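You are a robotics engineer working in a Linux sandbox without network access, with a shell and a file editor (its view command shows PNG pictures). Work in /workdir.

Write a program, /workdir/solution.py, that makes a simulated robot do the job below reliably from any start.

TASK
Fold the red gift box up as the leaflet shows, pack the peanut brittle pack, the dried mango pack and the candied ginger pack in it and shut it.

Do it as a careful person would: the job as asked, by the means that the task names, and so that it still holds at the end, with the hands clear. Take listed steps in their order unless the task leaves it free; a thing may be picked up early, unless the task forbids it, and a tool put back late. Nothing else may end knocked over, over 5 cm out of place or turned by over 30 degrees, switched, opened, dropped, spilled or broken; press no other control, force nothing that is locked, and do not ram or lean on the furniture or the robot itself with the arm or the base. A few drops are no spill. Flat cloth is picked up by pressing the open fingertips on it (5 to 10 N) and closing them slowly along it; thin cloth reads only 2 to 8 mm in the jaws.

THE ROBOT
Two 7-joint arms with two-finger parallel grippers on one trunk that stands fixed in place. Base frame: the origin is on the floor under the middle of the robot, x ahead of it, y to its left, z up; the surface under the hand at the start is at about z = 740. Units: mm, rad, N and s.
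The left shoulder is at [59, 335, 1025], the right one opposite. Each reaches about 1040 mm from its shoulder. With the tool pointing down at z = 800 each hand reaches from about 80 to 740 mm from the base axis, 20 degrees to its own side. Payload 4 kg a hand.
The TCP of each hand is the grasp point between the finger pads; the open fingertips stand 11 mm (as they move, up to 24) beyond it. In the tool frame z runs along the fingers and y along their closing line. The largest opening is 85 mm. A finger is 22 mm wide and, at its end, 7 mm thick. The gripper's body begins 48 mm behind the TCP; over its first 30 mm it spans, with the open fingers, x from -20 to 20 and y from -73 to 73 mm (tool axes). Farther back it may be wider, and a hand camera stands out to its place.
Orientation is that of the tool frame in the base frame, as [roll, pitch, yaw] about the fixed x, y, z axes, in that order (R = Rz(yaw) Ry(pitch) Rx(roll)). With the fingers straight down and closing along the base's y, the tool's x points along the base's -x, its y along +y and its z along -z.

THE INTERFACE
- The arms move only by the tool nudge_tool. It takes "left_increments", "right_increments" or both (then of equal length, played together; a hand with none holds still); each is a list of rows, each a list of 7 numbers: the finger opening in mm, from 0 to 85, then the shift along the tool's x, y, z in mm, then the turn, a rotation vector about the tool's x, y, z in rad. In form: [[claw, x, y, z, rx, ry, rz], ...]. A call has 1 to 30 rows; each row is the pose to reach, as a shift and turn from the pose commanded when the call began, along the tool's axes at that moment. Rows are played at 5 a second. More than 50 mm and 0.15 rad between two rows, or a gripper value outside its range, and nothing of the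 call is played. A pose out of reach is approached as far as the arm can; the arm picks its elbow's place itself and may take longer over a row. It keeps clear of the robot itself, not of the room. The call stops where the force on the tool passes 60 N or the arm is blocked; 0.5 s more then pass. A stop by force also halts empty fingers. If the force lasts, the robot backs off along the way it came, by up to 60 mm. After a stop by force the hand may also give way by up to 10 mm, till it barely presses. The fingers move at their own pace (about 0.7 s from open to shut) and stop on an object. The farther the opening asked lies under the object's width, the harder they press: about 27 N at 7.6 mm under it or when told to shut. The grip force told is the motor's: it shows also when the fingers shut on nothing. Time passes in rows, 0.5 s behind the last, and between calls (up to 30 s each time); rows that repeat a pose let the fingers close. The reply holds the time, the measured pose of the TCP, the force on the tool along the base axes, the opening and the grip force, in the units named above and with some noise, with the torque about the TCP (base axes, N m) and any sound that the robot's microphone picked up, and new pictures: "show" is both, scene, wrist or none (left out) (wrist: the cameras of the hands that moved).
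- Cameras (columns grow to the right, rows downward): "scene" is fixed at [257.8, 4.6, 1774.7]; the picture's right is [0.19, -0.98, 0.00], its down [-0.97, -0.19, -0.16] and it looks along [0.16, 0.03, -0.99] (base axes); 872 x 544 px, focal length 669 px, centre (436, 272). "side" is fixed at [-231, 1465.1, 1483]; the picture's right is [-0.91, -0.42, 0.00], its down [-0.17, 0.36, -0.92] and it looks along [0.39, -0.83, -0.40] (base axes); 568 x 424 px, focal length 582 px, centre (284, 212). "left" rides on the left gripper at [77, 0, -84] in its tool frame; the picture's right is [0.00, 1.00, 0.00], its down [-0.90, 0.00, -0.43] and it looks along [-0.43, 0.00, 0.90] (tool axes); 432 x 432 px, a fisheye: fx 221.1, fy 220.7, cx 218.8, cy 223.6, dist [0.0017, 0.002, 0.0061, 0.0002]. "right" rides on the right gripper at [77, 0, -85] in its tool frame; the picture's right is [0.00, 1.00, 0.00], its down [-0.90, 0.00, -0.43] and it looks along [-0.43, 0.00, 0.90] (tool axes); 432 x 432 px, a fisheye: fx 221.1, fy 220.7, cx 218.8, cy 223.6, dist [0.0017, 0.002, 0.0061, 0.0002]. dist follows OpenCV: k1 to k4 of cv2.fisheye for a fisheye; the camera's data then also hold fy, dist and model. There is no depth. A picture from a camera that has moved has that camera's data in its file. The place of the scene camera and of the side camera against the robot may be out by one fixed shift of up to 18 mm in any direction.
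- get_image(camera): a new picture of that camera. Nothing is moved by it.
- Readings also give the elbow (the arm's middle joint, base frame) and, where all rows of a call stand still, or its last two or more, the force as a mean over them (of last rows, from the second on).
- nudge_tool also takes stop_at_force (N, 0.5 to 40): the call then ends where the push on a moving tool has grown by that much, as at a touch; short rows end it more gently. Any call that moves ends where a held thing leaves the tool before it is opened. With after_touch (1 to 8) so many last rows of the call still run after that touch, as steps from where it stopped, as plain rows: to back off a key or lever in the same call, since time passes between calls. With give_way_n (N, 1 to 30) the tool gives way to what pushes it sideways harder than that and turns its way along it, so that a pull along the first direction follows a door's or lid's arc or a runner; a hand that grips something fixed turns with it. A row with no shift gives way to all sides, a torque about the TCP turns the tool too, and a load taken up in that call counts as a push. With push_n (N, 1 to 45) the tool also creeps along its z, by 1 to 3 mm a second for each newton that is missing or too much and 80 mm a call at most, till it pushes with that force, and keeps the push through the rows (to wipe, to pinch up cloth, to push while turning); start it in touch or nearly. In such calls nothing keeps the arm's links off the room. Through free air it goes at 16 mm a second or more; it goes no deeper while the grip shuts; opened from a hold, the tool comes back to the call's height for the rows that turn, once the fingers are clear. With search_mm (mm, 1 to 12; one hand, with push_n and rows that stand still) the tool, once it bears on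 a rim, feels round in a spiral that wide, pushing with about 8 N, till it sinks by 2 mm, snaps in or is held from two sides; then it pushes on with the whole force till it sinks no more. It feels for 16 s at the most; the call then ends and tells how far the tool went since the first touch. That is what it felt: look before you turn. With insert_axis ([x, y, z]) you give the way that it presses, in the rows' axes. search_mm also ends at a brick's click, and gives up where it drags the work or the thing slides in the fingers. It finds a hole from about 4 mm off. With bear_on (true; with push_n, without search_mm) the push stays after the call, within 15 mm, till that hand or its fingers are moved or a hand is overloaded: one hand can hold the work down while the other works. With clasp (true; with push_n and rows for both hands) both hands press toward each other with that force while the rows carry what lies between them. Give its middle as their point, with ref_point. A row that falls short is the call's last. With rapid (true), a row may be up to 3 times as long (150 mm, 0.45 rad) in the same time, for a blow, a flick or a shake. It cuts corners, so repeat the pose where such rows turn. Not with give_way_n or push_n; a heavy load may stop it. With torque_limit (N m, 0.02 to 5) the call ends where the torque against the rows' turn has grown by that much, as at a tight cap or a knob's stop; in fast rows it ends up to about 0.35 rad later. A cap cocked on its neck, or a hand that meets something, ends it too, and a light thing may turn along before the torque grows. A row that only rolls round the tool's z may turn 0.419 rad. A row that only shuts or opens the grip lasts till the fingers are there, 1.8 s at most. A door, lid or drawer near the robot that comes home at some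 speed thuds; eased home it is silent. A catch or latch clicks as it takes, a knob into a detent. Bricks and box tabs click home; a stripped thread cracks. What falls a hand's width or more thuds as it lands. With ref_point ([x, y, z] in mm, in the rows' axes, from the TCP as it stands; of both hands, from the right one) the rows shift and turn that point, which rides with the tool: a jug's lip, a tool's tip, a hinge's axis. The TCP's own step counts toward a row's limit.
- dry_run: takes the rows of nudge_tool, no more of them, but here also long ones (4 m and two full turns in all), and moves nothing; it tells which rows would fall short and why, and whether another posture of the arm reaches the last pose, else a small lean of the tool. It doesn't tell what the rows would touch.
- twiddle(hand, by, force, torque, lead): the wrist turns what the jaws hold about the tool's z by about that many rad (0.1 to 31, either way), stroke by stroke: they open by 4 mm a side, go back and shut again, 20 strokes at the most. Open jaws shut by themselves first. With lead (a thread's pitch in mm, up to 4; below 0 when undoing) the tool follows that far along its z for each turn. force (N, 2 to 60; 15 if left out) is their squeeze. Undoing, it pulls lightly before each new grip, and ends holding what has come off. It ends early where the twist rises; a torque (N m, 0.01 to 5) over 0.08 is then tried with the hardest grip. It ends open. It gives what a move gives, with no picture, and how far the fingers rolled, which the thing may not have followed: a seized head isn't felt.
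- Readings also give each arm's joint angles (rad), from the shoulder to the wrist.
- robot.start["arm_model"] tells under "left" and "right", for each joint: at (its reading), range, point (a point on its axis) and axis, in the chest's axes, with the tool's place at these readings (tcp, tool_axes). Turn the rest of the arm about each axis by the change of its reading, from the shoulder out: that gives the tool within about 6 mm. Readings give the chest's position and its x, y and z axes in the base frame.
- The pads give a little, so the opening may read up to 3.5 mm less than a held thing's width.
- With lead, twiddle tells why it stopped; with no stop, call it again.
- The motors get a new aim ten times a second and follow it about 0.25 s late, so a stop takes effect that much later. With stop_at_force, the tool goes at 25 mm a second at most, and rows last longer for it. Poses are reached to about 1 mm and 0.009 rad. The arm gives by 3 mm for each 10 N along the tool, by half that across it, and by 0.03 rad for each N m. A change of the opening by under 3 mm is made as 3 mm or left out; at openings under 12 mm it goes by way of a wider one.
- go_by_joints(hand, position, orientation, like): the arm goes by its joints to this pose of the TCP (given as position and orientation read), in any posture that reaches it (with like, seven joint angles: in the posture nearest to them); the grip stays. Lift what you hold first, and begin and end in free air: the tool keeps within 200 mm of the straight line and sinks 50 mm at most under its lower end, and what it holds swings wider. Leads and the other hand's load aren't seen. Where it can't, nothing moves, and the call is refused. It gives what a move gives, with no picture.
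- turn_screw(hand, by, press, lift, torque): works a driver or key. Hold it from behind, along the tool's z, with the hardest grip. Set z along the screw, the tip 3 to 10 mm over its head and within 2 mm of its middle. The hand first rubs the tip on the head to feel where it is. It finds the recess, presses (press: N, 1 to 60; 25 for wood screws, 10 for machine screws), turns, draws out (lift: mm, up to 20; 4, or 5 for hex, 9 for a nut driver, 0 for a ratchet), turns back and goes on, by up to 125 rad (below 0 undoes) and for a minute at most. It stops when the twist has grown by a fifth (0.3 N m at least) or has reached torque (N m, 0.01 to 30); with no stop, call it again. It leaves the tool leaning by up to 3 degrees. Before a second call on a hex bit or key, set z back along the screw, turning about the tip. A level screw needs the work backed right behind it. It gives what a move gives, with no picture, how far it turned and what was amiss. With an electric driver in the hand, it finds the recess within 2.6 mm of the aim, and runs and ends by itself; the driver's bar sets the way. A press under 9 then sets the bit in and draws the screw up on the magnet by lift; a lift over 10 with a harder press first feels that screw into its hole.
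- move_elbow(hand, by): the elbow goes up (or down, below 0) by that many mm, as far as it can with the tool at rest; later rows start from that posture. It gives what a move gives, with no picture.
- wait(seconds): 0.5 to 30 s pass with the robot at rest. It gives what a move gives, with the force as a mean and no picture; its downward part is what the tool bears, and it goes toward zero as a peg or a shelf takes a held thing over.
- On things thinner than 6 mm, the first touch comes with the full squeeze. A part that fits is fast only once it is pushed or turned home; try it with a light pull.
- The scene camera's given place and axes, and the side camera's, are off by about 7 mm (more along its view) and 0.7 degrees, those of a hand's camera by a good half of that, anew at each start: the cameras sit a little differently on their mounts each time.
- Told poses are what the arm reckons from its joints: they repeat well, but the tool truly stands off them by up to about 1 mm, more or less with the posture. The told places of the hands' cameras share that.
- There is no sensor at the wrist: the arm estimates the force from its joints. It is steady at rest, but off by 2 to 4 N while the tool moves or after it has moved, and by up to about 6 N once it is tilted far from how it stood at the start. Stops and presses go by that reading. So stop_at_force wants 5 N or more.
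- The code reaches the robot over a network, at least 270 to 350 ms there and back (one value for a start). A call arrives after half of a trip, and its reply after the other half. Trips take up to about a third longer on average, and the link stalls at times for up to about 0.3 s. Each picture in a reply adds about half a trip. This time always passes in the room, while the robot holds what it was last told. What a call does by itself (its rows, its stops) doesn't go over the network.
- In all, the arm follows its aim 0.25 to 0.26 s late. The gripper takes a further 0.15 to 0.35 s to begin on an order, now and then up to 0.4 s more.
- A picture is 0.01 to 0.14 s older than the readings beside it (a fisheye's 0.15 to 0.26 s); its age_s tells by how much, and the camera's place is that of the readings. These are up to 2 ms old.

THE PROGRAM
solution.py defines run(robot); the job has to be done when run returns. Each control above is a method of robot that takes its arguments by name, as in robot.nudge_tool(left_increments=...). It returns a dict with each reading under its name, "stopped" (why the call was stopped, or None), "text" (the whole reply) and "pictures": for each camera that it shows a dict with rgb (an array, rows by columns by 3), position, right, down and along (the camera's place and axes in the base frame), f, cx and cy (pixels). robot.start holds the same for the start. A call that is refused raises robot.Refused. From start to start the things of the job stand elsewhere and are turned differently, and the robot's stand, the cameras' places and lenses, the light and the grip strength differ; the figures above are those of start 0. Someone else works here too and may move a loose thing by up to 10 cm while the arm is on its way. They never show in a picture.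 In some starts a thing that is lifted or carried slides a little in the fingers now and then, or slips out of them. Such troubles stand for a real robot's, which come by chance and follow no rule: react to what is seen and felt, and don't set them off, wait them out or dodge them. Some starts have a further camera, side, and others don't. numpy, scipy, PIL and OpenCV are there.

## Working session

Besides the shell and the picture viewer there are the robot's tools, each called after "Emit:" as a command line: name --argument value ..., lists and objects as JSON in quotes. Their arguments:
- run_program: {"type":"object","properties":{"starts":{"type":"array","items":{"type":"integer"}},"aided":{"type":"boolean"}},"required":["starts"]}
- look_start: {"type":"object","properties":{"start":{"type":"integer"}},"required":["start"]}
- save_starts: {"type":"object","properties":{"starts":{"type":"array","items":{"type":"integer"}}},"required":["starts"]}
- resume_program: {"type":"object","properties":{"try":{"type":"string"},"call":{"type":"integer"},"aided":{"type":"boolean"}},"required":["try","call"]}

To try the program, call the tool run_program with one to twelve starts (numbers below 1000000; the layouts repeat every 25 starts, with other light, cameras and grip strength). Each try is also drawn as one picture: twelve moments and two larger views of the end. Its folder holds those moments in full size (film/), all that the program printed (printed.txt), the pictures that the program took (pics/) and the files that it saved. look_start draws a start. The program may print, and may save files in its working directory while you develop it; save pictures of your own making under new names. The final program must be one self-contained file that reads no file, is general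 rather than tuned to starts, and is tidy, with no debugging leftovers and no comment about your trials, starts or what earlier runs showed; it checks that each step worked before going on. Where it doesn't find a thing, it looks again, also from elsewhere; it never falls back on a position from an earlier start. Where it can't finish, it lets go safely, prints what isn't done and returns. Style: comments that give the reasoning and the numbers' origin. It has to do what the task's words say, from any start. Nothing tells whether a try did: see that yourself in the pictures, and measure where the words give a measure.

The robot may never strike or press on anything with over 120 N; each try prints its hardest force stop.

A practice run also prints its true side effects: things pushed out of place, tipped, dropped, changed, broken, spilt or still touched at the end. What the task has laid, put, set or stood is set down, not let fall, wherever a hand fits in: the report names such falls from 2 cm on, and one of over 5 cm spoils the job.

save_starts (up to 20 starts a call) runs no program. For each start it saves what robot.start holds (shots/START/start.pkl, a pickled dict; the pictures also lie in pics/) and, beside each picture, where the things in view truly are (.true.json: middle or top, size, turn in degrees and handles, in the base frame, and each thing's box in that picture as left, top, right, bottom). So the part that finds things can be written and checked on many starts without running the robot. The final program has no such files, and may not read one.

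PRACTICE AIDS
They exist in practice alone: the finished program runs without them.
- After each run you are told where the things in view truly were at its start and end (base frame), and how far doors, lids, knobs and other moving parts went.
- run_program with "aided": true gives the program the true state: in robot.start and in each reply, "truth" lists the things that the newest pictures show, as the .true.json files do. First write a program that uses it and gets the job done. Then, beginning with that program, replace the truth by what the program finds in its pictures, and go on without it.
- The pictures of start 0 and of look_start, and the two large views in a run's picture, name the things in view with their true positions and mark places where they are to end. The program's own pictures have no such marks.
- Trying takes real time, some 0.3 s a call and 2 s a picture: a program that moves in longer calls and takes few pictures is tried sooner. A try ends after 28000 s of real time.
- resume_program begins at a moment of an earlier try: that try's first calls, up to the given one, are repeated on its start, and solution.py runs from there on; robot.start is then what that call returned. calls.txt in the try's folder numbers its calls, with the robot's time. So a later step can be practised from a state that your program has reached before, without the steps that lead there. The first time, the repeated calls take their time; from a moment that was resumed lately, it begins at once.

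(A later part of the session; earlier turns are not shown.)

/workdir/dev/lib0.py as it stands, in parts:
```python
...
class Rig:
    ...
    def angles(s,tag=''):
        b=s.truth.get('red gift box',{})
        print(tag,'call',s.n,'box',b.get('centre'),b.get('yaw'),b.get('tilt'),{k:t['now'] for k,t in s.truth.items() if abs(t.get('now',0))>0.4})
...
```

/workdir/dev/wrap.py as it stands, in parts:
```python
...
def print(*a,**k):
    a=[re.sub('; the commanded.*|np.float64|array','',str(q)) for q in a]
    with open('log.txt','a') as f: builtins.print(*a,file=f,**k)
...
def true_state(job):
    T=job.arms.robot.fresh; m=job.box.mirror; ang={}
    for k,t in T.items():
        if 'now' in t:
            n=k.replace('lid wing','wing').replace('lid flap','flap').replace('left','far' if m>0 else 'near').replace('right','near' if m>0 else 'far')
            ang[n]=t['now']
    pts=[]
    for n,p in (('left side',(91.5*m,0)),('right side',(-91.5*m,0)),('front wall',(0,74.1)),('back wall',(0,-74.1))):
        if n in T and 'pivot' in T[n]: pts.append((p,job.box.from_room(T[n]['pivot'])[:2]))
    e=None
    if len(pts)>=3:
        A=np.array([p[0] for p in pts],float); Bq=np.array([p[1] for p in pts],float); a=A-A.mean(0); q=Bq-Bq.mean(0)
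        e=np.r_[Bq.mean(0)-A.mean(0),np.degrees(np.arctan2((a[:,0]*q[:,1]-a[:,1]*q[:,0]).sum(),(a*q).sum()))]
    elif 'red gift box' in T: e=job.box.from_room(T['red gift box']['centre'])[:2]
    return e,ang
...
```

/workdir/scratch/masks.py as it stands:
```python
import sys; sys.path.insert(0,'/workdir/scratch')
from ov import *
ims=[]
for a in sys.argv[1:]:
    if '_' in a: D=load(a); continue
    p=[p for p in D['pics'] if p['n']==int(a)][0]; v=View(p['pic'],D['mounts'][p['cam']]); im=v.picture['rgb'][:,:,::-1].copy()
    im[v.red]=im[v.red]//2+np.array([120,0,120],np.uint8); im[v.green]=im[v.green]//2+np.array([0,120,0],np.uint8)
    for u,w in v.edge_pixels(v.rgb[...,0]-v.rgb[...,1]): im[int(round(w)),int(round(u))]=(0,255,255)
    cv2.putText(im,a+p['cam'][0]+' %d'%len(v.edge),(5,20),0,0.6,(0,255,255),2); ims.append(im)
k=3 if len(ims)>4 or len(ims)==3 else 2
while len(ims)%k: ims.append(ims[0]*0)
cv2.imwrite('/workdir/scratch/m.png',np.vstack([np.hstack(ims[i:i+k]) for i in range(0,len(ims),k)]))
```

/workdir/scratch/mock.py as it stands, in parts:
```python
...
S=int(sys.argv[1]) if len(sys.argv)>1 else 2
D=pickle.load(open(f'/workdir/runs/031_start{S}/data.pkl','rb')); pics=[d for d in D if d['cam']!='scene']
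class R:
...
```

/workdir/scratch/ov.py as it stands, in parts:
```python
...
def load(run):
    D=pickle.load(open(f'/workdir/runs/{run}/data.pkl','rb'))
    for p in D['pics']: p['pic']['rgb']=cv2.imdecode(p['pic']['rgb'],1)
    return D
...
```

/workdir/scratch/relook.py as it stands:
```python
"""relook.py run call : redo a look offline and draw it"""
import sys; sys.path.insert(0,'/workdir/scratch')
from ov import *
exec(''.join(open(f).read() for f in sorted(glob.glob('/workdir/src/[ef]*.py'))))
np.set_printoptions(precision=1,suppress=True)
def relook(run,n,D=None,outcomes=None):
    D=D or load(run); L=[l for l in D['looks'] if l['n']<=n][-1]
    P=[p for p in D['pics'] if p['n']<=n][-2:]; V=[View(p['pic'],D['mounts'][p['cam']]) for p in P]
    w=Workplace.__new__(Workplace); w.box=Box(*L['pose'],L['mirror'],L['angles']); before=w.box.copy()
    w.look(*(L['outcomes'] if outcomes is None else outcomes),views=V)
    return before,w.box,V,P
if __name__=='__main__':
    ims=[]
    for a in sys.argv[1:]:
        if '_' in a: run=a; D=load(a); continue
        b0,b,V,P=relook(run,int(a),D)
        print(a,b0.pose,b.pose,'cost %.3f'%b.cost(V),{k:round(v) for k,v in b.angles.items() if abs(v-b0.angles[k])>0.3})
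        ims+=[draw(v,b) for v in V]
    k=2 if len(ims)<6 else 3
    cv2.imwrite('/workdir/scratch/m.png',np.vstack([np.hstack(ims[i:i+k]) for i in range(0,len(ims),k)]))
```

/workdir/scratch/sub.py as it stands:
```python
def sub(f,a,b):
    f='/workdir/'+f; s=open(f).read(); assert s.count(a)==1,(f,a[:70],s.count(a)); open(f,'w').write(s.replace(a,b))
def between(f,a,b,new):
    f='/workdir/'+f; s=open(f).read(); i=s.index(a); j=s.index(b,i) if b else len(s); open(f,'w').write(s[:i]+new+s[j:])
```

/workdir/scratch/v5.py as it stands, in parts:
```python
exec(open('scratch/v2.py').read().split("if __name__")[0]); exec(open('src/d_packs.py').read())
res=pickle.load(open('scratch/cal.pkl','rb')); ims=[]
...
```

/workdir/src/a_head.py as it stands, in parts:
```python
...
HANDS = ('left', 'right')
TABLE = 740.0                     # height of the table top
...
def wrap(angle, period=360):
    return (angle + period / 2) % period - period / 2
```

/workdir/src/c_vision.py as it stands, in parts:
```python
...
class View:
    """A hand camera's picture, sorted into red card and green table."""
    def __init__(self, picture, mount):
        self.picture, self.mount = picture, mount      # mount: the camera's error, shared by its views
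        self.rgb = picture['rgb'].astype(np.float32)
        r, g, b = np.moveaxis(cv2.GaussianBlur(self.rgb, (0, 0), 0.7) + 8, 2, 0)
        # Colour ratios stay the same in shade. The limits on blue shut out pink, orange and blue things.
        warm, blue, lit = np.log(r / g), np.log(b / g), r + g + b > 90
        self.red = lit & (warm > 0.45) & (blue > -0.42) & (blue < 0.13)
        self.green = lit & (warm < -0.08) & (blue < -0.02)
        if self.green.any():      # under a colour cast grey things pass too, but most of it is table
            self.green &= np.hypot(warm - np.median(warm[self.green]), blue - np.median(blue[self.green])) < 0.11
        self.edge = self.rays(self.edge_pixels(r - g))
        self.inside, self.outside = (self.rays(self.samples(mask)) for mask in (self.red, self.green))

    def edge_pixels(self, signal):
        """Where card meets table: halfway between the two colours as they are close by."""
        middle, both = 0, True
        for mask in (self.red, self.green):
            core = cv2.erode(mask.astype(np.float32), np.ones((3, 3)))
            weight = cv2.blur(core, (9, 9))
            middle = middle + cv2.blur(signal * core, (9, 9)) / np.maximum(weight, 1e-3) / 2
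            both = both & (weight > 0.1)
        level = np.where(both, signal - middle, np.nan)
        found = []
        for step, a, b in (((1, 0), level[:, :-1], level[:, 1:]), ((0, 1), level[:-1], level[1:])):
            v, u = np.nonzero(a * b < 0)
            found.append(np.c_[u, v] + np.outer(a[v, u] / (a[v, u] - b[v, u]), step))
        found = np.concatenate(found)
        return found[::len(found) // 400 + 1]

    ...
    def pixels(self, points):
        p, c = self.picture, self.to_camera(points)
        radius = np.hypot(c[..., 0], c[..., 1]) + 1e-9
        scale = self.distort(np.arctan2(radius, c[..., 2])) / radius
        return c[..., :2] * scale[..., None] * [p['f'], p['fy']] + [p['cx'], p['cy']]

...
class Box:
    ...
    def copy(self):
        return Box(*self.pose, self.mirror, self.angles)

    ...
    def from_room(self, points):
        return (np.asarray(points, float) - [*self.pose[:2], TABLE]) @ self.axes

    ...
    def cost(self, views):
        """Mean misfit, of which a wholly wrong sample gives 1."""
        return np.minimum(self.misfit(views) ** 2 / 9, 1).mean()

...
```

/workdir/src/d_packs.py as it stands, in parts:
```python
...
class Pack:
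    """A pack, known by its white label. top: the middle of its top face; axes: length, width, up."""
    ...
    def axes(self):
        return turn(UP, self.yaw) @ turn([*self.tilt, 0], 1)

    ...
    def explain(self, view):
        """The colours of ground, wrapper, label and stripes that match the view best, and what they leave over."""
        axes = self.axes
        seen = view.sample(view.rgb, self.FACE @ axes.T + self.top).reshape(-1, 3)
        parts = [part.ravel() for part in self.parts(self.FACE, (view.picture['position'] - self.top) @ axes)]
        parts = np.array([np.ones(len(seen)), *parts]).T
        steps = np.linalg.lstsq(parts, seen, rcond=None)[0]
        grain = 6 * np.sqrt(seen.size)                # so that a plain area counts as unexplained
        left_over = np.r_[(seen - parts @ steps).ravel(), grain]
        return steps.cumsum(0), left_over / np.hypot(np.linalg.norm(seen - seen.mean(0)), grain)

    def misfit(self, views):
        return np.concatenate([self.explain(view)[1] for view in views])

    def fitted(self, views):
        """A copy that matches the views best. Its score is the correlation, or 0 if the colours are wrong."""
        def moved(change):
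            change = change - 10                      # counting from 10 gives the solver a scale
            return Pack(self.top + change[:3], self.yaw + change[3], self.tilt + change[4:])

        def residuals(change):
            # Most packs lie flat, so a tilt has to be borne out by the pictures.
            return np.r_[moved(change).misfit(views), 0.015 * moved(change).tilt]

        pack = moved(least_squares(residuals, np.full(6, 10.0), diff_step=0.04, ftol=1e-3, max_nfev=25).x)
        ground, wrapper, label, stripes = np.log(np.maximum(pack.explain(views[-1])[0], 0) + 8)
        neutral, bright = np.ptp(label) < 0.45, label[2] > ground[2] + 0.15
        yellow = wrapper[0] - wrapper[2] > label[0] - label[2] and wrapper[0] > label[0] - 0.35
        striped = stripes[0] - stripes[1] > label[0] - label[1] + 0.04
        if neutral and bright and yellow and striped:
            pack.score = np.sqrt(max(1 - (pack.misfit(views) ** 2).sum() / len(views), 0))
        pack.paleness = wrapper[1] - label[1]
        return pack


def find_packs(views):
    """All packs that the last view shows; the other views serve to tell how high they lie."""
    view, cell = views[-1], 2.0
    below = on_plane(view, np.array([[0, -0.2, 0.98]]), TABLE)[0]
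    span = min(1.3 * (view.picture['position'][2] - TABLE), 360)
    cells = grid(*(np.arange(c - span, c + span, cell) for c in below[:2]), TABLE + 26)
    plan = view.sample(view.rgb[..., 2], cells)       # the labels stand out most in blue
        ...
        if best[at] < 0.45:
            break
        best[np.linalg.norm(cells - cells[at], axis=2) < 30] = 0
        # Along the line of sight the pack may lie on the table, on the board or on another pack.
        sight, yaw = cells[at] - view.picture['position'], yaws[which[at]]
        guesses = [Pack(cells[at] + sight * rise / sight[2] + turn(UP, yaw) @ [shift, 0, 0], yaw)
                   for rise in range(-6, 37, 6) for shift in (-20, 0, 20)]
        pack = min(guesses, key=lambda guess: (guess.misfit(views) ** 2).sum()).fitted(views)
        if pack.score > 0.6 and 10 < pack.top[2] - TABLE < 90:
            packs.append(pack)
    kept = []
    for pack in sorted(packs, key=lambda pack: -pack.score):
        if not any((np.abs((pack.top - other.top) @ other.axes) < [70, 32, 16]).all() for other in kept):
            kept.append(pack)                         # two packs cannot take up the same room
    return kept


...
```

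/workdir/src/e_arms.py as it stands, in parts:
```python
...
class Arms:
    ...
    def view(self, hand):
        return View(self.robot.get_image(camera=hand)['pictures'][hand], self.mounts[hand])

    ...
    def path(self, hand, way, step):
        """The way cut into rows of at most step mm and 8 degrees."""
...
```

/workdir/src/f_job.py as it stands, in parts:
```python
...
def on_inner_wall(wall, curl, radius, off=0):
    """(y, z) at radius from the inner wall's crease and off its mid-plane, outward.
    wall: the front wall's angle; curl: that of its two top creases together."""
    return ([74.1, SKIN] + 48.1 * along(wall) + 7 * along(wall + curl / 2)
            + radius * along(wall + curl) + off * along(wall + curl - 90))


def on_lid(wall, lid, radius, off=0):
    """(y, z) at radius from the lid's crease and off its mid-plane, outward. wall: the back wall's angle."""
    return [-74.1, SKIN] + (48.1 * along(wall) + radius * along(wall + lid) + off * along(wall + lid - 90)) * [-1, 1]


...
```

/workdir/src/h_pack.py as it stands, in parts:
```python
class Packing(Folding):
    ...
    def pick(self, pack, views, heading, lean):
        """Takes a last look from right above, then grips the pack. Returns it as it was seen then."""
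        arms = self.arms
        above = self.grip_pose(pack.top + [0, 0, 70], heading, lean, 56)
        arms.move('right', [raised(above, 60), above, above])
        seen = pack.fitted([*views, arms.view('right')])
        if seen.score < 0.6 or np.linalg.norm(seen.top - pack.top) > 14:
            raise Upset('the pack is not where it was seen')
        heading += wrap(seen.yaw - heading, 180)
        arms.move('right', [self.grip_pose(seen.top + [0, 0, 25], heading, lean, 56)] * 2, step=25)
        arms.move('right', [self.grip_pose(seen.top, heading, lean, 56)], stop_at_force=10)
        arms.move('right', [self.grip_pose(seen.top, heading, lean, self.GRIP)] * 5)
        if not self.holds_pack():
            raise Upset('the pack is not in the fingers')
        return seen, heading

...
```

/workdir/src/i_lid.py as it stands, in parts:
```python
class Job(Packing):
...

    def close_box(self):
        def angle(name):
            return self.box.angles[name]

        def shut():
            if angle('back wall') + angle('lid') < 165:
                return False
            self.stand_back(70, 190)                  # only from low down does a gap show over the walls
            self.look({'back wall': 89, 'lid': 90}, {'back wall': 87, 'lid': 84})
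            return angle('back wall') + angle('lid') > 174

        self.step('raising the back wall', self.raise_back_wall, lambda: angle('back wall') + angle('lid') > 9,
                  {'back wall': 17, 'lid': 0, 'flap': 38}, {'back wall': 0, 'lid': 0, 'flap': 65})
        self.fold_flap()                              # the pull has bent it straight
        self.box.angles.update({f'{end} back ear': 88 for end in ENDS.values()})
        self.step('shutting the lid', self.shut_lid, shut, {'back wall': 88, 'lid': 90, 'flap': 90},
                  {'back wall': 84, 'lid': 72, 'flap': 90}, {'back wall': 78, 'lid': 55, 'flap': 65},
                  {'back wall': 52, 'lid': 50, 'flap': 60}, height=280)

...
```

View /workdir/scratch/m.png

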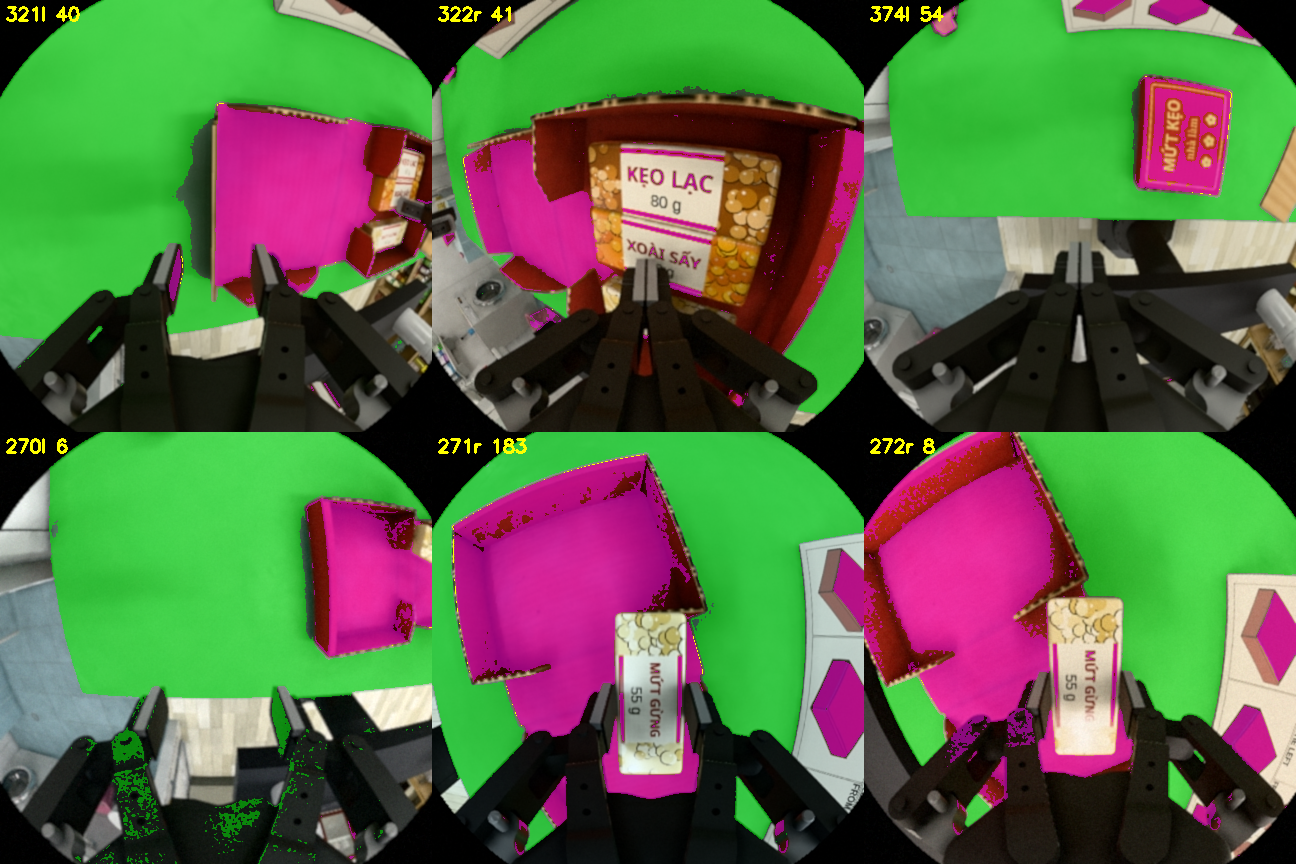

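```bash
cd /workdir; nproc; cat > /tmp/px.py <<'E'
import sys; sys.path.insert(0,'/workdir/scratch')
from ov import *
for run,n,y,xs in (('037_start16',321,200,range(170,232,4)),('037_start16',374,130,range(258,282,2)),('037_start21',270,150,range(292,334,3)),('037_start9',272,80,range(184,222,2)),('037_start16',322,200,range(380,420,3))):
    D=load(run); p=[p for p in D['pics'] if p['n']==n][0]; im=p['pic']['rgb']
    print(run,n,' '.join('%d,%d,%d'%tuple(cv2.GaussianBlur(im,(0,0),0.7)[y,x]) for x in xs))
t=[t for t in p['truth'] if t['name']=='red gift box'][0]; print(t); print([t for t in p['truth'] if 'pivot' in t][0])
E
python3 /tmp/px.py
```

```text
2
037_start16 321 75,107,81 72,102,77 67,97,72 64,91,67 56,82,59 48,73,50 42,68,43 36,59,35 30,52,28 23,43,21 40,46,20 148,115,76 156,63,48 172,60,47 181,62,49 186,63,49
037_start16 374 99,128,103 95,123,99 89,115,92 80,105,83 69,92,71 57,80,59 50,73,52 55,62,42 74,39,22 91,21,7 107,22,9 145,40,27
037_start21 270 129,163,141 116,147,126 103,134,113 83,112,93 64,91,73 40,70,52 31,56,39 56,32,19 82,13,4 93,16,3 104,21,9 107,20,8 116,23,10 190,57,47
037_start9 272 116,25,12 116,22,9 119,32,14 133,73,43 126,92,55 115,98,63 100,103,73 78,96,69 77,99,73 81,105,78 84,109,82 86,110,84 91,115,87 88,113,85 92,118,89 97,123,94 99,124,95 98,124,95 100,127,98
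037_start16 322 73,9,0 78,11,2 78,10,2 84,11,2 83,10,1 83,12,1 90,14,2 134,33,17 152,38,23 158,39,25 160,40,26 159,38,24 159,40,25 158,40,25
{'name': 'red gift box', 'centre': [522.0, 128.0, 741.0], 'size': [183.0, 148.0, 3.0], 'yaw': 2.0, 'tilt': 0, 'foot_top_z': [740.0, 743.0]}
{'name': 'red gift box inner wall', 'centre': [524.0, 61.0, 766.0], 'handles': [[524.0, 61.0, 750.0]], 'moves': 'turns', 'axis': [-1.0, -0.03, 0.0], 'pivot': [524.0, 60.0, 789.0], 'now': 88.4, 'shut_open': [90.0, 0.0]}
```

```bash
cd /workdir; cat > scratch/evlook.py <<'E'
"""evlook.py tag stride runs... : redo recorded looks with the present src, compare with truth"""
import sys,os; os.environ['OMP_NUM_THREADS']='1'; os.environ['OPENBLAS_NUM_THREADS']='1'; sys.path.insert(0,'/workdir/scratch')
from relook import *
import multiprocessing as mp, time
cv2.setNumThreads(1)
def truth(P,box):
    T={}
    for p in P:
        for t in p['truth'] or []: T[t['name'].replace('red gift box ','')]=t
    m=box.mirror; ang={k.replace('lid wing','wing').replace('lid flap','flap').replace('left','far' if m>0 else 'near').replace('right','near' if m>0 else 'far'):t['now'] for k,t in T.items() if 'now' in t}
    pts=[(q,box.from_room(T[n]['pivot'])[:2]) for n,q in (('left side',(91.5*m,0)),('right side',(-91.5*m,0)),('front wall',(0,74.1)),('back wall',(0,-74.1))) if n in T and 'pivot' in T[n]]
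    if len(pts)>=3:
        A=np.array([p[0] for p in pts],float); B=np.array([p[1] for p in pts],float); a=A-A.mean(0); q=B-B.mean(0)
        return np.r_[B.mean(0)-A.mean(0),np.degrees(np.arctan2((a[:,0]*q[:,1]-a[:,1]*q[:,0]).sum(),(a*q).sum()))],ang
    if 'red gift box' in T: t=T['red gift box']; return np.r_[box.from_room(t['centre'])[:2],wrap(t['yaw']-box.pose[2],180)*m*0.7],ang
    return None,ang
def one(run):
    D=load(run); out=[]
    for k,L in enumerate(D['looks']):
        tray=L['angles']['front wall']>80
        if not tray and k%STRIDE: continue
        t=time.time()
        try: b0,b,V,P=relook(run,L['n'],D)
        except Upset: out.append((run,L['n'],tray,99,0,1,0,{},0)); continue
        e,ang=truth(P,b)
        if e is None: continue
        names={n for o in L['outcomes'] for n in o}
        out.append((run,L['n'],tray,np.hypot(*e[:2])+abs(e[2])*1.5,sum(len(v.edge) for v in V),b.cost(V),time.time()-t,{n:(b.angles[n],ang[n]) for n in names if n in ang},e))
    return out
if __name__=='__main__':
    STRIDE=int(sys.argv[2]); runs=[r.split('/')[-1] for a in sys.argv[3:] for r in sorted(glob.glob('/workdir/runs/'+a))]
    with mp.Pool(2) as pool: R=sum(pool.map(one,runs,1),[])
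    pickle.dump(R,open('/tmp/ev_%s.pkl'%sys.argv[1],'wb'))
    for tray in (0,1):
        r=[x for x in R if x[2]==tray]; print('tray',tray,len(r),'err',np.percentile([x[3] for x in r],[50,90,97,100]),'edges',np.percentile([x[4] for x in r],[0,10,50]),'cost',np.round(np.percentile([x[5] for x in r],[50,90,100])*100),'t %.2f'%np.mean([x[6] for x in r]))
    print([(x[0][2:].replace('_start','/'),x[1],round(x[3]),x[4],round(x[5],2)) for x in sorted(R,key=lambda x:-x[3])[:14]])
    A={}
    for x in R:
        for n,(a,t) in x[7].items(): A.setdefault(n.split()[-1] if 'wall' not in n else n,[]).append(abs(a-t))
    print({n:np.percentile(v,[50,90,100]).round().astype(int).tolist() for n,v in A.items()})
E
time python3 scratch/evlook.py old 4 '036_start[02]' '036_start2[02]' '037_*' 2>&1 | sed 's/np.float64//g'
```

```text
tray 0 68 err [1.4 2.5 3.1 3.5] edges [196.  315.1 489.5] cost [2. 4. 7.] t 0.13
tray 1 302 err [ 1.8  3.9  7.4 71.9] edges [  1.  109.1 305.5] cost [ 2.  4. 13.] t 0.15
[('7/9', 272, 72, 16, (0.07)), ('7/16', 322, 26, 81, (0.05)), ('7/13', 270, 15, 149, (0.06)), ('7/2', 412, 13, 7, (0.06)), ('7/2', 419, 12, 5, (0.06)), ('7/16', 378, 11, 29, (0.0)), ('7/13', 426, 10, 16, (0.04)), ('7/18', 429, 9, 276, (0.02)), ('6/22', 250, 8, 447, (0.12)), ('7/16', 352, 7, 26, (0.01)), ('7/18', 432, 7, 160, (0.05)), ('6/0', 406, 7, 31, (0.0)), ('7/13', 371, 7, 61, (0.02)), ('6/20', 218, 7, 410, (0.05))]
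{'ear': [0, 1, 2], 'front wall': [1, 2, 2], 'wall top': [4, 5, 5], 'inner wall': [3, 7, 7], 'flap': [2, 14, 47], 'wing': [3, 5, 7], 'lid': [5, 8, 10], 'back wall': [3, 6, 11], 'side': [2, 2, 2]}
real	0m30.810s
user	0m57.014s
sys	0m1.218s
```

```bash
cd /workdir; cp -r src dev/src_037; cat > /tmp/col.py <<'E'
import sys; sys.path.insert(0,'/workdir/scratch')
from ov import *
import os
for run in sorted(glob.glob('/workdir/runs/03[67]_*')):
    D=load(run.split('/')[-1])
    for cam in HANDS:
        R=[];G=[]
        for p in [p for p in D['pics'] if p['cam']==cam][::6]:
            v=View(p['pic'],D['mounts'][cam]); r,g,b=np.moveaxis(cv2.GaussianBlur(v.rgb,(0,0),0.7)+60,2,0); c=np.dstack([np.log(r/g),np.log(b/g)])
            R.append(c[cv2.erode(v.red.astype(np.uint8),np.ones((7,7)))>0][::20]); G.append(c[cv2.erode(v.green.astype(np.uint8),np.ones((7,7)))>0][::20])
        f=lambda X:' '.join('%4.0f'%(100*q) for q in np.percentile(np.concatenate(X),[1,50,99],axis=0).T.ravel())
        if cam=='left' or run[-1] in '69': print(run[-9:],cam[0],'red',f(R),'| green',f(G))
E
python3 /tmp/col.py
```

```text
36_start0 l red   53   65   81  -13   -6   -3 | green  -25  -22  -17  -14  -12   -8
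6_start13 l red   60   68   77  -14   -9   -6 | green  -20  -17  -13  -16  -14  -11
36_start2 l red   52   62   72  -16  -11   -7 | green  -19  -16  -12  -19  -17  -15
6_start20 l red   54   63   79  -14   -8   -5 | green  -22  -19  -14  -16  -14  -12
6_start21 l red   57   67   81  -13   -7   -5 | green  -24  -20  -16  -15  -13  -10
6_start22 l red   55   66   81  -14   -8   -6 | green  -20  -17  -12  -16  -14  -12
7_start13 l red   58   70   86  -15   -9   -6 | green  -20  -17  -13  -16  -14  -11
7_start16 l red   58   66   83  -16  -11   -8 | green  -21  -19  -15  -17  -15  -13
7_start16 r red   62   70   77  -18  -14  -11 | green  -21  -18  -14  -20  -17  -15
7_start18 l red   42   70   88  -14   -8   -5 | green  -20  -17  -13  -15  -13  -11
37_start2 l red   45   64   80  -17  -11   -7 | green  -19  -16  -12  -19  -17  -15
7_start21 l red   59   67   83  -13   -7   -5 | green  -24  -21  -16  -15  -13  -10
37_start4 l red   50   68   79  -18  -13   -8 | green  -17  -14  -10  -20  -19  -16
37_start5 l red   51   62   78  -11   -4   -2 | green  -23  -20  -14  -12  -11   -7
37_start9 l red   45   58   77  -15   -6   -3 | green  -22  -19  -15  -15  -13  -11
37_start9 r red   53   67   76  -16  -11   -6 | green  -19  -16  -12  -19  -17  -14
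```

```bash
cd /workdir; PYTHONPATH=scratch python3 - <<'E'
from sub import *
between('src/c_vision.py',"        r, g, b = np.moveaxis(cv2.GaussianBlur","        self.edge = self.rays",'''        # The cameras darken the darks; with 60 added, colour ratios are about the same in light and shade.
        r, g, b = np.moveaxis(cv2.GaussianBlur(self.rgb, (0, 0), 0.7) + 60, 2, 0)
        warm, blue = np.log(r / g), np.log(b / g)
        # The card has warm 0.45 to 0.85 and blue -0.2 to 0; the limits on blue shut out pink and orange things.
        self.red = (warm > 0.35) & (blue > -0.27) & (blue < 0.03)
        self.green = (warm < -0.06) & (blue < -0.03)
        if self.green.any():      # under a colour cast grey things pass too, but most of it is table
            self.green &= np.hypot(warm - np.median(warm[self.green]), blue - np.median(blue[self.green])) < 0.08
        # The card's cut edges are brown.
        self.card = (cv2.dilate(self.red.astype(np.uint8), np.ones((13, 13))) > 0) & (warm > 0.05) & (blue < 0.03)
''')
sub('src/c_vision.py',"for mask in (self.red, self.green):\n            core","for mask in (self.card, self.green):\n            core")
E
python3 scratch/evlook.py new 4 '036_start[02]' '036_start2[02]' '037_*' 2>&1 | sed 's/np.float64//g'; python3 scratch/masks.py 037_start16 321 322 374 037_start21 270 271 037_start9 272
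```

```text
tray 0 68 err [1.5 2.5 3.  4.9] edges [427.  492.4 570.5] cost [ 2.  9. 17.] t 0.12
tray 1 302 err [1.6 2.8 3.6 7.6] edges [305.  397.2 521. ] cost [ 2.  6. 14.] t 0.12
[('7/18', 380, 8, 482, (0.11)), ('7/2', 412, 7, 341, (0.14)), ('6/22', 235, 5, 521, (0.04)), ('7/9', 217, 5, 546, (0.06)), ('7/2', 419, 5, 378, (0.11)), ('7/4', 193, 5, 675, (0.17)), ('7/9', 240, 4, 495, (0.07)), ('7/13', 306, 4, 523, (0.04)), ('6/22', 229, 4, 493, (0.04)), ('7/13', 279, 4, 514, (0.04)), ('7/9', 210, 4, 571, (0.05)), ('7/13', 256, 4, 503, (0.03)), ('6/20', 95, 3, 663, (0.09)), ('7/13', 333, 3, 524, (0.04))]
{'ear': [1, 2, 4], 'wall top': [4, 5, 6], 'front wall': [0, 1, 2], 'inner wall': [4, 7, 7], 'flap': [2, 6, 58], 'wing': [2, 3, 4], 'back wall': [1, 4, 12], 'lid': [1, 5, 11], 'side': [2, 2, 2]}
```

View /workdir/scratch/m.png

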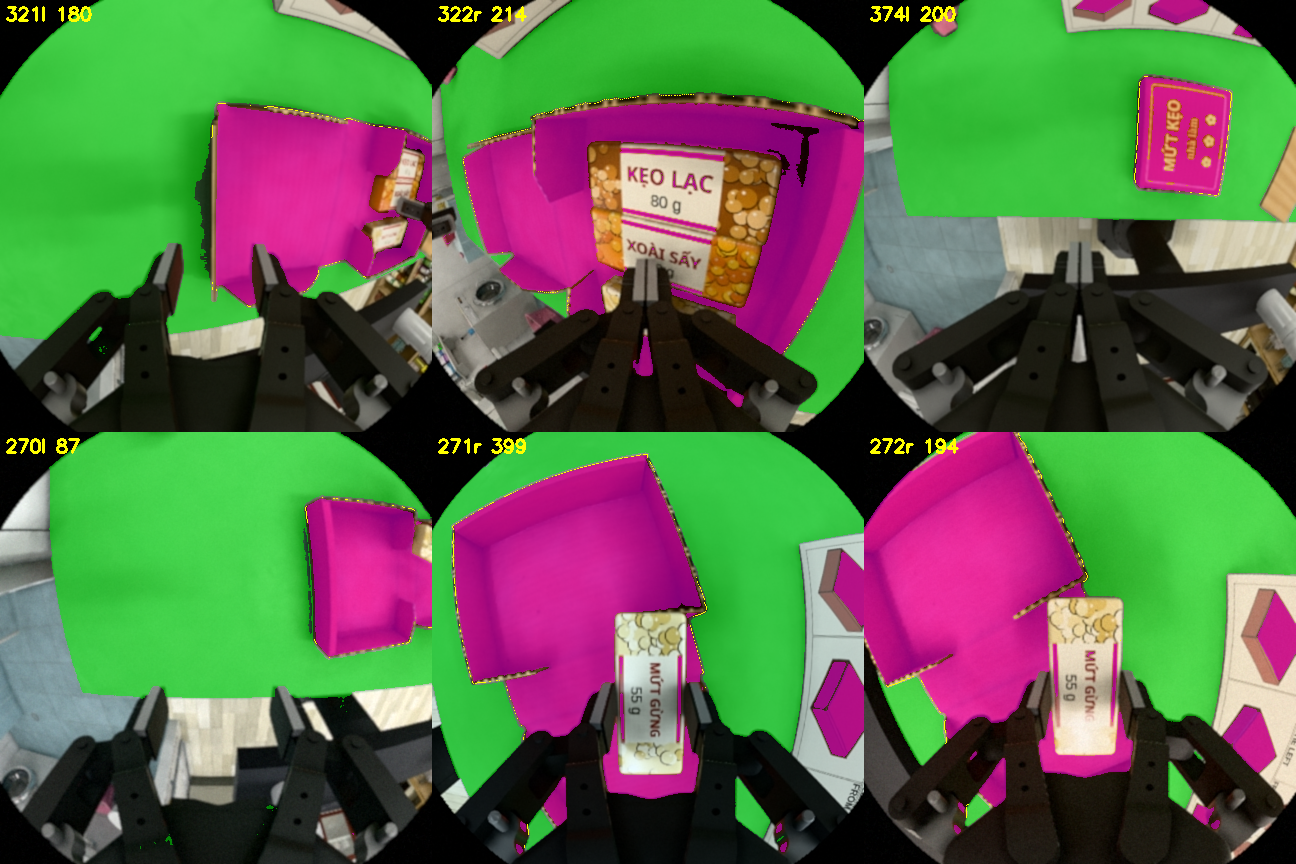

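```bash
cd /workdir
grep -n -E "get_image|nudge" runs/037_start21/calls.txt | sed -n '248,270p' | cut -c1-90; cat > /tmp/pz.py <<'E'
import sys; sys.path.insert(0,'/workdir/scratch')
from ov import *
np.set_printoptions(precision=2,suppress=True,linewidth=150)
run=sys.argv[1]; D=load(run); ns=list(map(int,sys.argv[2:]))
P=[p for p in D['pics'] if p['n'] in ns]; V=[View(p['pic'],D['mounts'][p['cam']]) for p in P]
T={t['name']:t for p in P for t in p['truth'] if 'pack' in t['name']}
for n,t in T.items():
    p=Pack(np.add(t['centre'],[0,0,10]),t['yaw']); print(n,t['centre'],t['size'],[round((p.misfit([v])**2).sum(),2) for v in V]); q=p.fitted(V); print('   from truth',q.top-p.top,q.tilt,q.score)
for q in find_packs(V[:2]): r=q.fitted(V); print(q.top,q.tilt,q.score,[round((q.misfit([v])**2).sum(),2) for v in V],'->',r.top,r.score)
ims=[]
for v in V:
    im=v.picture['rgb'][:,:,::-1].copy()
    for q in find_packs(V[:2]): cv2.polylines(im,[v.pixels(np.array([[52,21,0],[52,-21,0],[-52,-21,0],[-52,21,0]])@q.axes.T+q.top).round().astype(np.int32)],True,(255,0,0),1)
    ims.append(im)
cv2.imwrite('/workdir/scratch/m.png',np.hstack(ims))
E
python3 - <<'E'
import pickle
D=pickle.load(open('/workdir/runs/037_start21/data.pkl','rb')); print([(p['n'],p['cam'][0]) for p in D['pics'] if 245<p['n']<275])
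E
```

```text
260:260 494.1 s get_image
261:261 495.9 s nudge_tool
262:262 496.2 s get_image
263:263 501.0 s nudge_tool
264:264 501.3 s get_image
265:265 503.4 s nudge_tool
266:266 505.2 s nudge_tool
267:267 507.1 s nudge_tool
268:268 508.5 s nudge_tool
269:269 513.5 s nudge_tool
270:270 513.8 s get_image
271:271 514.3 s get_image
272:272 516.5 s nudge_tool
273:273 519.2 s nudge_tool
274:274 523.1 s nudge_tool
275:275 527.3 s nudge_tool
276:276 529.9 s nudge_tool
277:277 530.2 s get_image
278:278 532.0 s nudge_tool
279:279 532.4 s get_image
280:280 538.6 s nudge_tool
281:281 543.8 s nudge_tool
282:282 544.2 s get_image
[(251, 'l'), (252, 'r'), (255, 'l'), (257, 'l'), (260, 'r'), (262, 'r'), (264, 'r'), (270, 'l'), (271, 'r')]
```

```bash
cd /workdir; python3 /tmp/pz.py 037_start21 260 262 264 | sed 's/np.float64//g'
```

```text
peanut brittle pack [570.0, -182.0, 758.0] [105.0, 42.0, 20.0] [(0.33), (0.32), (0.37)]
   from truth [-0.04  1.06 -0.4 ] [ 0.99 -1.37] 0.8316595350429491
dried mango pack [576.0, -259.0, 758.0] [105.0, 42.0, 20.0] [(0.39), (0.19), (0.54)]
   from truth [0.29 0.16 0.21] [ 2.25 -1.48] 0.7939463317658668
candied ginger pack [582.0, -337.0, 758.0] [105.0, 42.0, 20.0] [(0.52), (0.18), (0.23)]
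   from truth [0.1  0.23 0.33] [-0.22  0.24] 0.8308240089135911
[ 576.15 -258.79  767.67] [-5.38  3.2 ] 0.8537395093676712 [(0.33), (0.21), (0.56)] -> [ 576.28 -258.73  767.97] 0.7948786618111771
[ 570.18 -180.49  766.25] [-1.22  5.3 ] 0.8322458910155671 [(0.3), (0.31), (0.36)] -> [ 570.21 -180.63  767.28] 0.8243470574547055
[ 582.11 -335.18  779.33] [-0.39  1.63] 0.7456996810148245 [(0.56), (0.33), (0.48)] -> [ 585.15 -335.54  777.2 ] 0.7614483335207513
```

View /workdir/scratch/m.png

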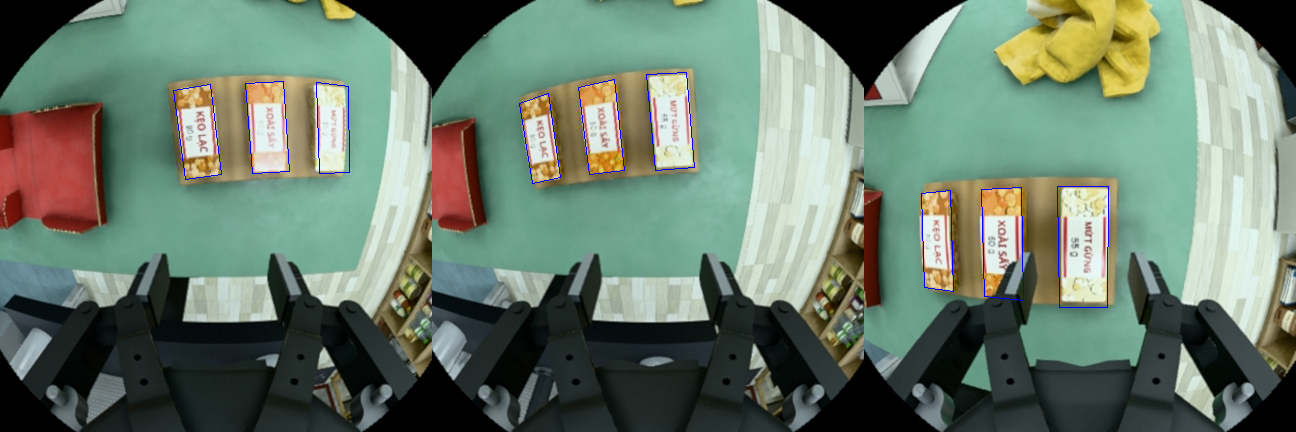

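```bash
cd /workdir; cat > scratch/evpack.py <<'E'
import sys,os; os.environ['OMP_NUM_THREADS']='1'; os.environ['OPENBLAS_NUM_THREADS']='1'; sys.path.insert(0,'/workdir/scratch')
from ov import *
import multiprocessing as mp, time
cv2.setNumThreads(1); np.set_printoptions(precision=1,suppress=True,linewidth=150)
def one(run):
    D=load(run); ck=dict(l.split()[:2] for l in open(f'/workdir/runs/{run}/cks.txt')); out=[]
    if 'pack' not in ck: return out
    P=[p for p in D['pics'] if int(ck['pack'])<p['n']<int(ck.get('close_box',9999))][:44]
    for a,b in zip(P,P[1:]):
        d=np.subtract(a['pic']['position'],b['pic']['position'])
        if a['cam']!=b['cam'] or abs(d[1]-110)>6 or abs(d[0])>6: continue
        V=[View(p['pic'],D['mounts'][p['cam']]) for p in (a,b)]; t0=time.time(); F=find_packs(V); dt=time.time()-t0
        T={t['name']:t for t in b['truth'] if 'pack' in t['name']}; used=set()
        for n,t in T.items():
            c=np.add(t['centre'],[0,0,10]); off=np.hypot(*(c[:2]-np.array(b['pic']['position'][:2])-[0,55]))
            f=min(F,key=lambda f:np.linalg.norm(f.top-c),default=None)
            if f is not None and np.linalg.norm(f.top-c)<30: used.add(id(f)); out.append((run,b['n'],n[:4],'ok',f.top-c,wrap(f.yaw-t['yaw'],180),f.score,dt,t.get('tilt')))
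            elif off<150: out.append((run,b['n'],n[:4],'miss',c,0,0,dt,t.get('tilt')))
        out+=[(run,b['n'],'','false',f.top,0,f.score,dt,0) for f in F if id(f) not in used]
    return out
if __name__=='__main__':
    runs=[r.split('/')[-1] for a in sys.argv[1:] for r in sorted(glob.glob('/workdir/runs/'+a))]
    with mp.Pool(2) as pool: R=sum(pool.map(one,runs,1),[])
    ok=[r for r in R if r[3]=='ok']; print(len(ok),'xy',np.percentile([np.hypot(*r[4][:2]) for r in ok],[50,90,100]),'z',np.percentile([r[4][2] for r in ok],[0,10,50,90,100]),'yaw',np.percentile([abs(r[5]) for r in ok],[50,90,100]),'score %.2f'%min(r[6] for r in ok),'t %.1f'%np.mean([r[7] for r in R]))
    for r in [r for r in R if r[3]!='ok']+sorted(ok,key=lambda r:-np.linalg.norm(r[4]))[:6]: print(*r[:5],'%.2f'%r[6],r[8])
E
python3 scratch/evpack.py '036_*' '037_*'
PYTHONPATH=scratch python3 - <<'E'
from sub import *
sub('src/d_packs.py','''        pack.paleness = wrapper[1] - label[1]
        return pack
''','''        pack.paleness = wrapper[1] - label[1]
        return pack

    def refitted(self, views):
        """A stripe can be matched to the wrong edge, which spoils the height. So the fit is begun anew along
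        the last view's line of sight: on the table, on the board (8 thick) and on another pack."""
        sight = self.top - views[-1].picture['position']
        guesses = [Pack(self.top + sight * (TABLE + z - self.top[2]) / sight[2], self.yaw) for z in (22, 28, 45)]
        return max((guess.fitted(views) for guess in [self, *guesses]), key=lambda pack: pack.score)
''')
sub('src/d_packs.py','''        if pack.score > 0.6 and 10 < pack.top[2] - TABLE < 90:
''','''        if pack.score > 0.45:
            pack = pack.refitted(views)
        if pack.score > 0.6 and 10 < pack.top[2] - TABLE < 90:
''')
sub('src/h_pack.py',"seen = pack.fitted([*views, arms.view('right')])","seen = pack.refitted([*views, arms.view('right')])")
E
python3 scratch/evpack.py '036_*' '037_*'
```

```text
141 xy [1.4 2.8 5.9] z [-6.3 -3.1 -0.7  2.7 11.6] yaw [0.5 1.5 3.1] score 0.63 t 2.0
036_start2 318  false [ 17.4 302.7 787.6] 0.78 0
036_start2 341  false [ 16.8 302.7 786.7] 0.78 0
036_start20 256  false [263.4  -4.2 800.5] 0.73 0
036_start20 268  false [268.4   2.3 807.9] 0.70 0
036_start20 273  false [ 253.6 -203.2  785.1] 0.77 0
036_start20 291  false [267.2   3.3 806.3] 0.71 0
036_start20 296  false [ 258.  -221.1  799.9] 0.66 0
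036_start20 314  false [264.6  -0.6 803. ] 0.73 0
037_start16 246  false [ 546.9 -227.5  786. ] 0.78 0
037_start16 269  false [ 546.9 -226.5  786. ] 0.79 0
037_start16 292  false [ 546.8 -226.7  786. ] 0.79 0
037_start9 258  false [247.1 114.1 779.4] 0.70 0
037_start9 263  false [243.6  -5.  767.1] 0.66 0
036_start21 267 cand ok [ 1.   1.9 11.6] 0.75 0
037_start9 263 cand ok [-0.6 -0.2 11.6] 0.71 0
037_start21 262 cand ok [ 0.1  1.8 11.3] 0.75 0
037_start9 336 pean ok [ 1.2 -5.3 -6.3] 0.63 0
037_start16 264 drie ok [-1.3 -5.7 -4.9] 0.66 0
037_start13 311 cand ok [4.1 3.3 5. ] 0.71 0
141 xy [1.4 2.6 7.1] z [-7.6 -2.7 -0.5  1.7  3.9] yaw [0.5 1.4 2.8] score 0.64 t 3.4
036_start2 318  false [ 17.5 302.7 787.8] 0.78 0
036_start2 341  false [ 17.  302.8 786.8] 0.78 0
036_start20 256  false [257.8 -11.9 792. ] 0.74 0
036_start20 268  false [259.4  -9.4 794.3] 0.73 0
036_start20 291  false [259.3  -7.2 794.3] 0.73 0
036_start20 314  false [257.4 -10.8 791.9] 0.74 0
036_start21 313  false [ 262.2 -669.3  763.9] 0.61 0
037_start9 258  false [247.3 115.1 779.2] 0.70 0
037_start9 263  false [243.6  -5.  767.1] 0.66 0
037_start9 290  false [240.  323.3 774.6] 0.63 0
037_start16 264 drie ok [-1.5 -7.  -6. ] 0.66 0
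037_start16 241 drie ok [-1.4 -6.2 -5.5] 0.66 0
037_start18 296 cand ok [ 2.2 -0.5 -7.6] 0.78 0
037_start9 354 cand ok [-2.9 -4.4  3.9] 0.92 0
037_start9 327 cand ok [-2.7 -4.8  2.9] 0.92 0
037_start9 308 cand ok [-2.6 -4.6  2.7] 0.92 0
```

```bash
cd /workdir; cat > /tmp/pf.py <<'E'
import sys; sys.path.insert(0,'/workdir/scratch')
from ov import *
ims=[]
for run,n in (('036_start20',268),('037_start9',258),('037_start9',263),('037_start9',290),('036_start2',318),('037_start16',264)):
    D=load(run); P=[p for p in D['pics'] if p['n'] in (n-2,n)]; V=[View(p['pic'],D['mounts'][p['cam']]) for p in P]; v=V[-1]
    im=v.picture['rgb'][:,:,::-1].copy()
    for q in find_packs(V):
        px=v.pixels(np.array([[52,21,0],[52,-21,0],[-52,-21,0],[-52,21,0]])@q.axes.T+q.top).round().astype(np.int32); cv2.polylines(im,[px],True,(255,0,0),1); cv2.putText(im,'%.2f'%q.score,tuple(px[0].tolist()),0,0.5,(255,0,0),2)
        print(run,n,q.top.round(),q.tilt.round(),round(q.score,2),np.array([q.explain(w)[0].round() for w in V[-1:]]).astype(int).tolist())
    ims.append(im)
cv2.imwrite('/workdir/scratch/m.png',np.vstack([np.hstack(ims[:3]),np.hstack(ims[3:])]))
E
python3 /tmp/pf.py
```

```text
036_start20 268 [259.  -9. 794.] [ 5. -4.] 0.73 [[[57, 75, 58], [132, 159, 131], [130, 166, 137], [136, 162, 133]]]
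037_start9 258 [247. 115. 779.] [-3. 10.] 0.7 [[[65, 64, 52], [131, 157, 131], [124, 155, 130], [111, 130, 112]]]
037_start9 263 [ 444. -217.  768.] [-6.  3.] 0.82 [[[198, 153, 97], [240, 169, 103], [252, 229, 208], [234, 147, 131]]]
037_start9 263 [ 439. -139.  766.] [-1.  2.] 0.81 [[[158, 152, 107], [223, 160, 95], [251, 226, 205], [228, 149, 132]]]
037_start9 263 [ 449. -295.  769.] [-0.  0.] 0.72 [[[214, 173, 118], [253, 235, 199], [254, 238, 220], [240, 168, 154]]]
037_start9 263 [244.  -5. 767.] [-0. -1.] 0.66 [[[58, 48, 32], [139, 159, 124], [136, 171, 134], [123, 145, 114]]]
037_start9 290 [404. 313. 761.] [-5. -4.] 0.9 [[[136, 62, 47], [216, 192, 157], [223, 200, 183], [208, 144, 130]]]
037_start9 290 [ 439. -137.  770.] [2. 1.] 0.72 [[[200, 163, 116], [200, 153, 110], [222, 201, 186], [211, 155, 141]]]
037_start9 290 [ 444. -219.  765.] [5. 3.] 0.67 [[[209, 165, 119], [213, 160, 119], [222, 201, 186], [215, 172, 158]]]
037_start9 290 [240. 323. 775.] [  9. -10.] 0.63 [[[64, 51, 40], [120, 127, 102], [117, 139, 112], [101, 110, 87]]]
036_start2 318 [436. 229. 762.] [-0.  0.] 0.94 [[[106, 33, 18], [189, 134, 83], [211, 189, 171], [195, 123, 110]]]
036_start2 318 [ 18. 303. 788.] [19. 11.] 0.78 [[[44, 40, 28], [134, 129, 114], [133, 128, 117], [14, 12, 3]]]
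037_start16 264 [568. 130. 761.] [ 1. -1.] 0.94 [[[104, 30, 14], [212, 152, 90], [248, 227, 210], [223, 141, 126]]]
037_start16 264 [ 475. -209.  762.] [0. 0.] 0.66 [[[190, 173, 124], [243, 184, 131], [253, 235, 220], [239, 177, 163]]]
```

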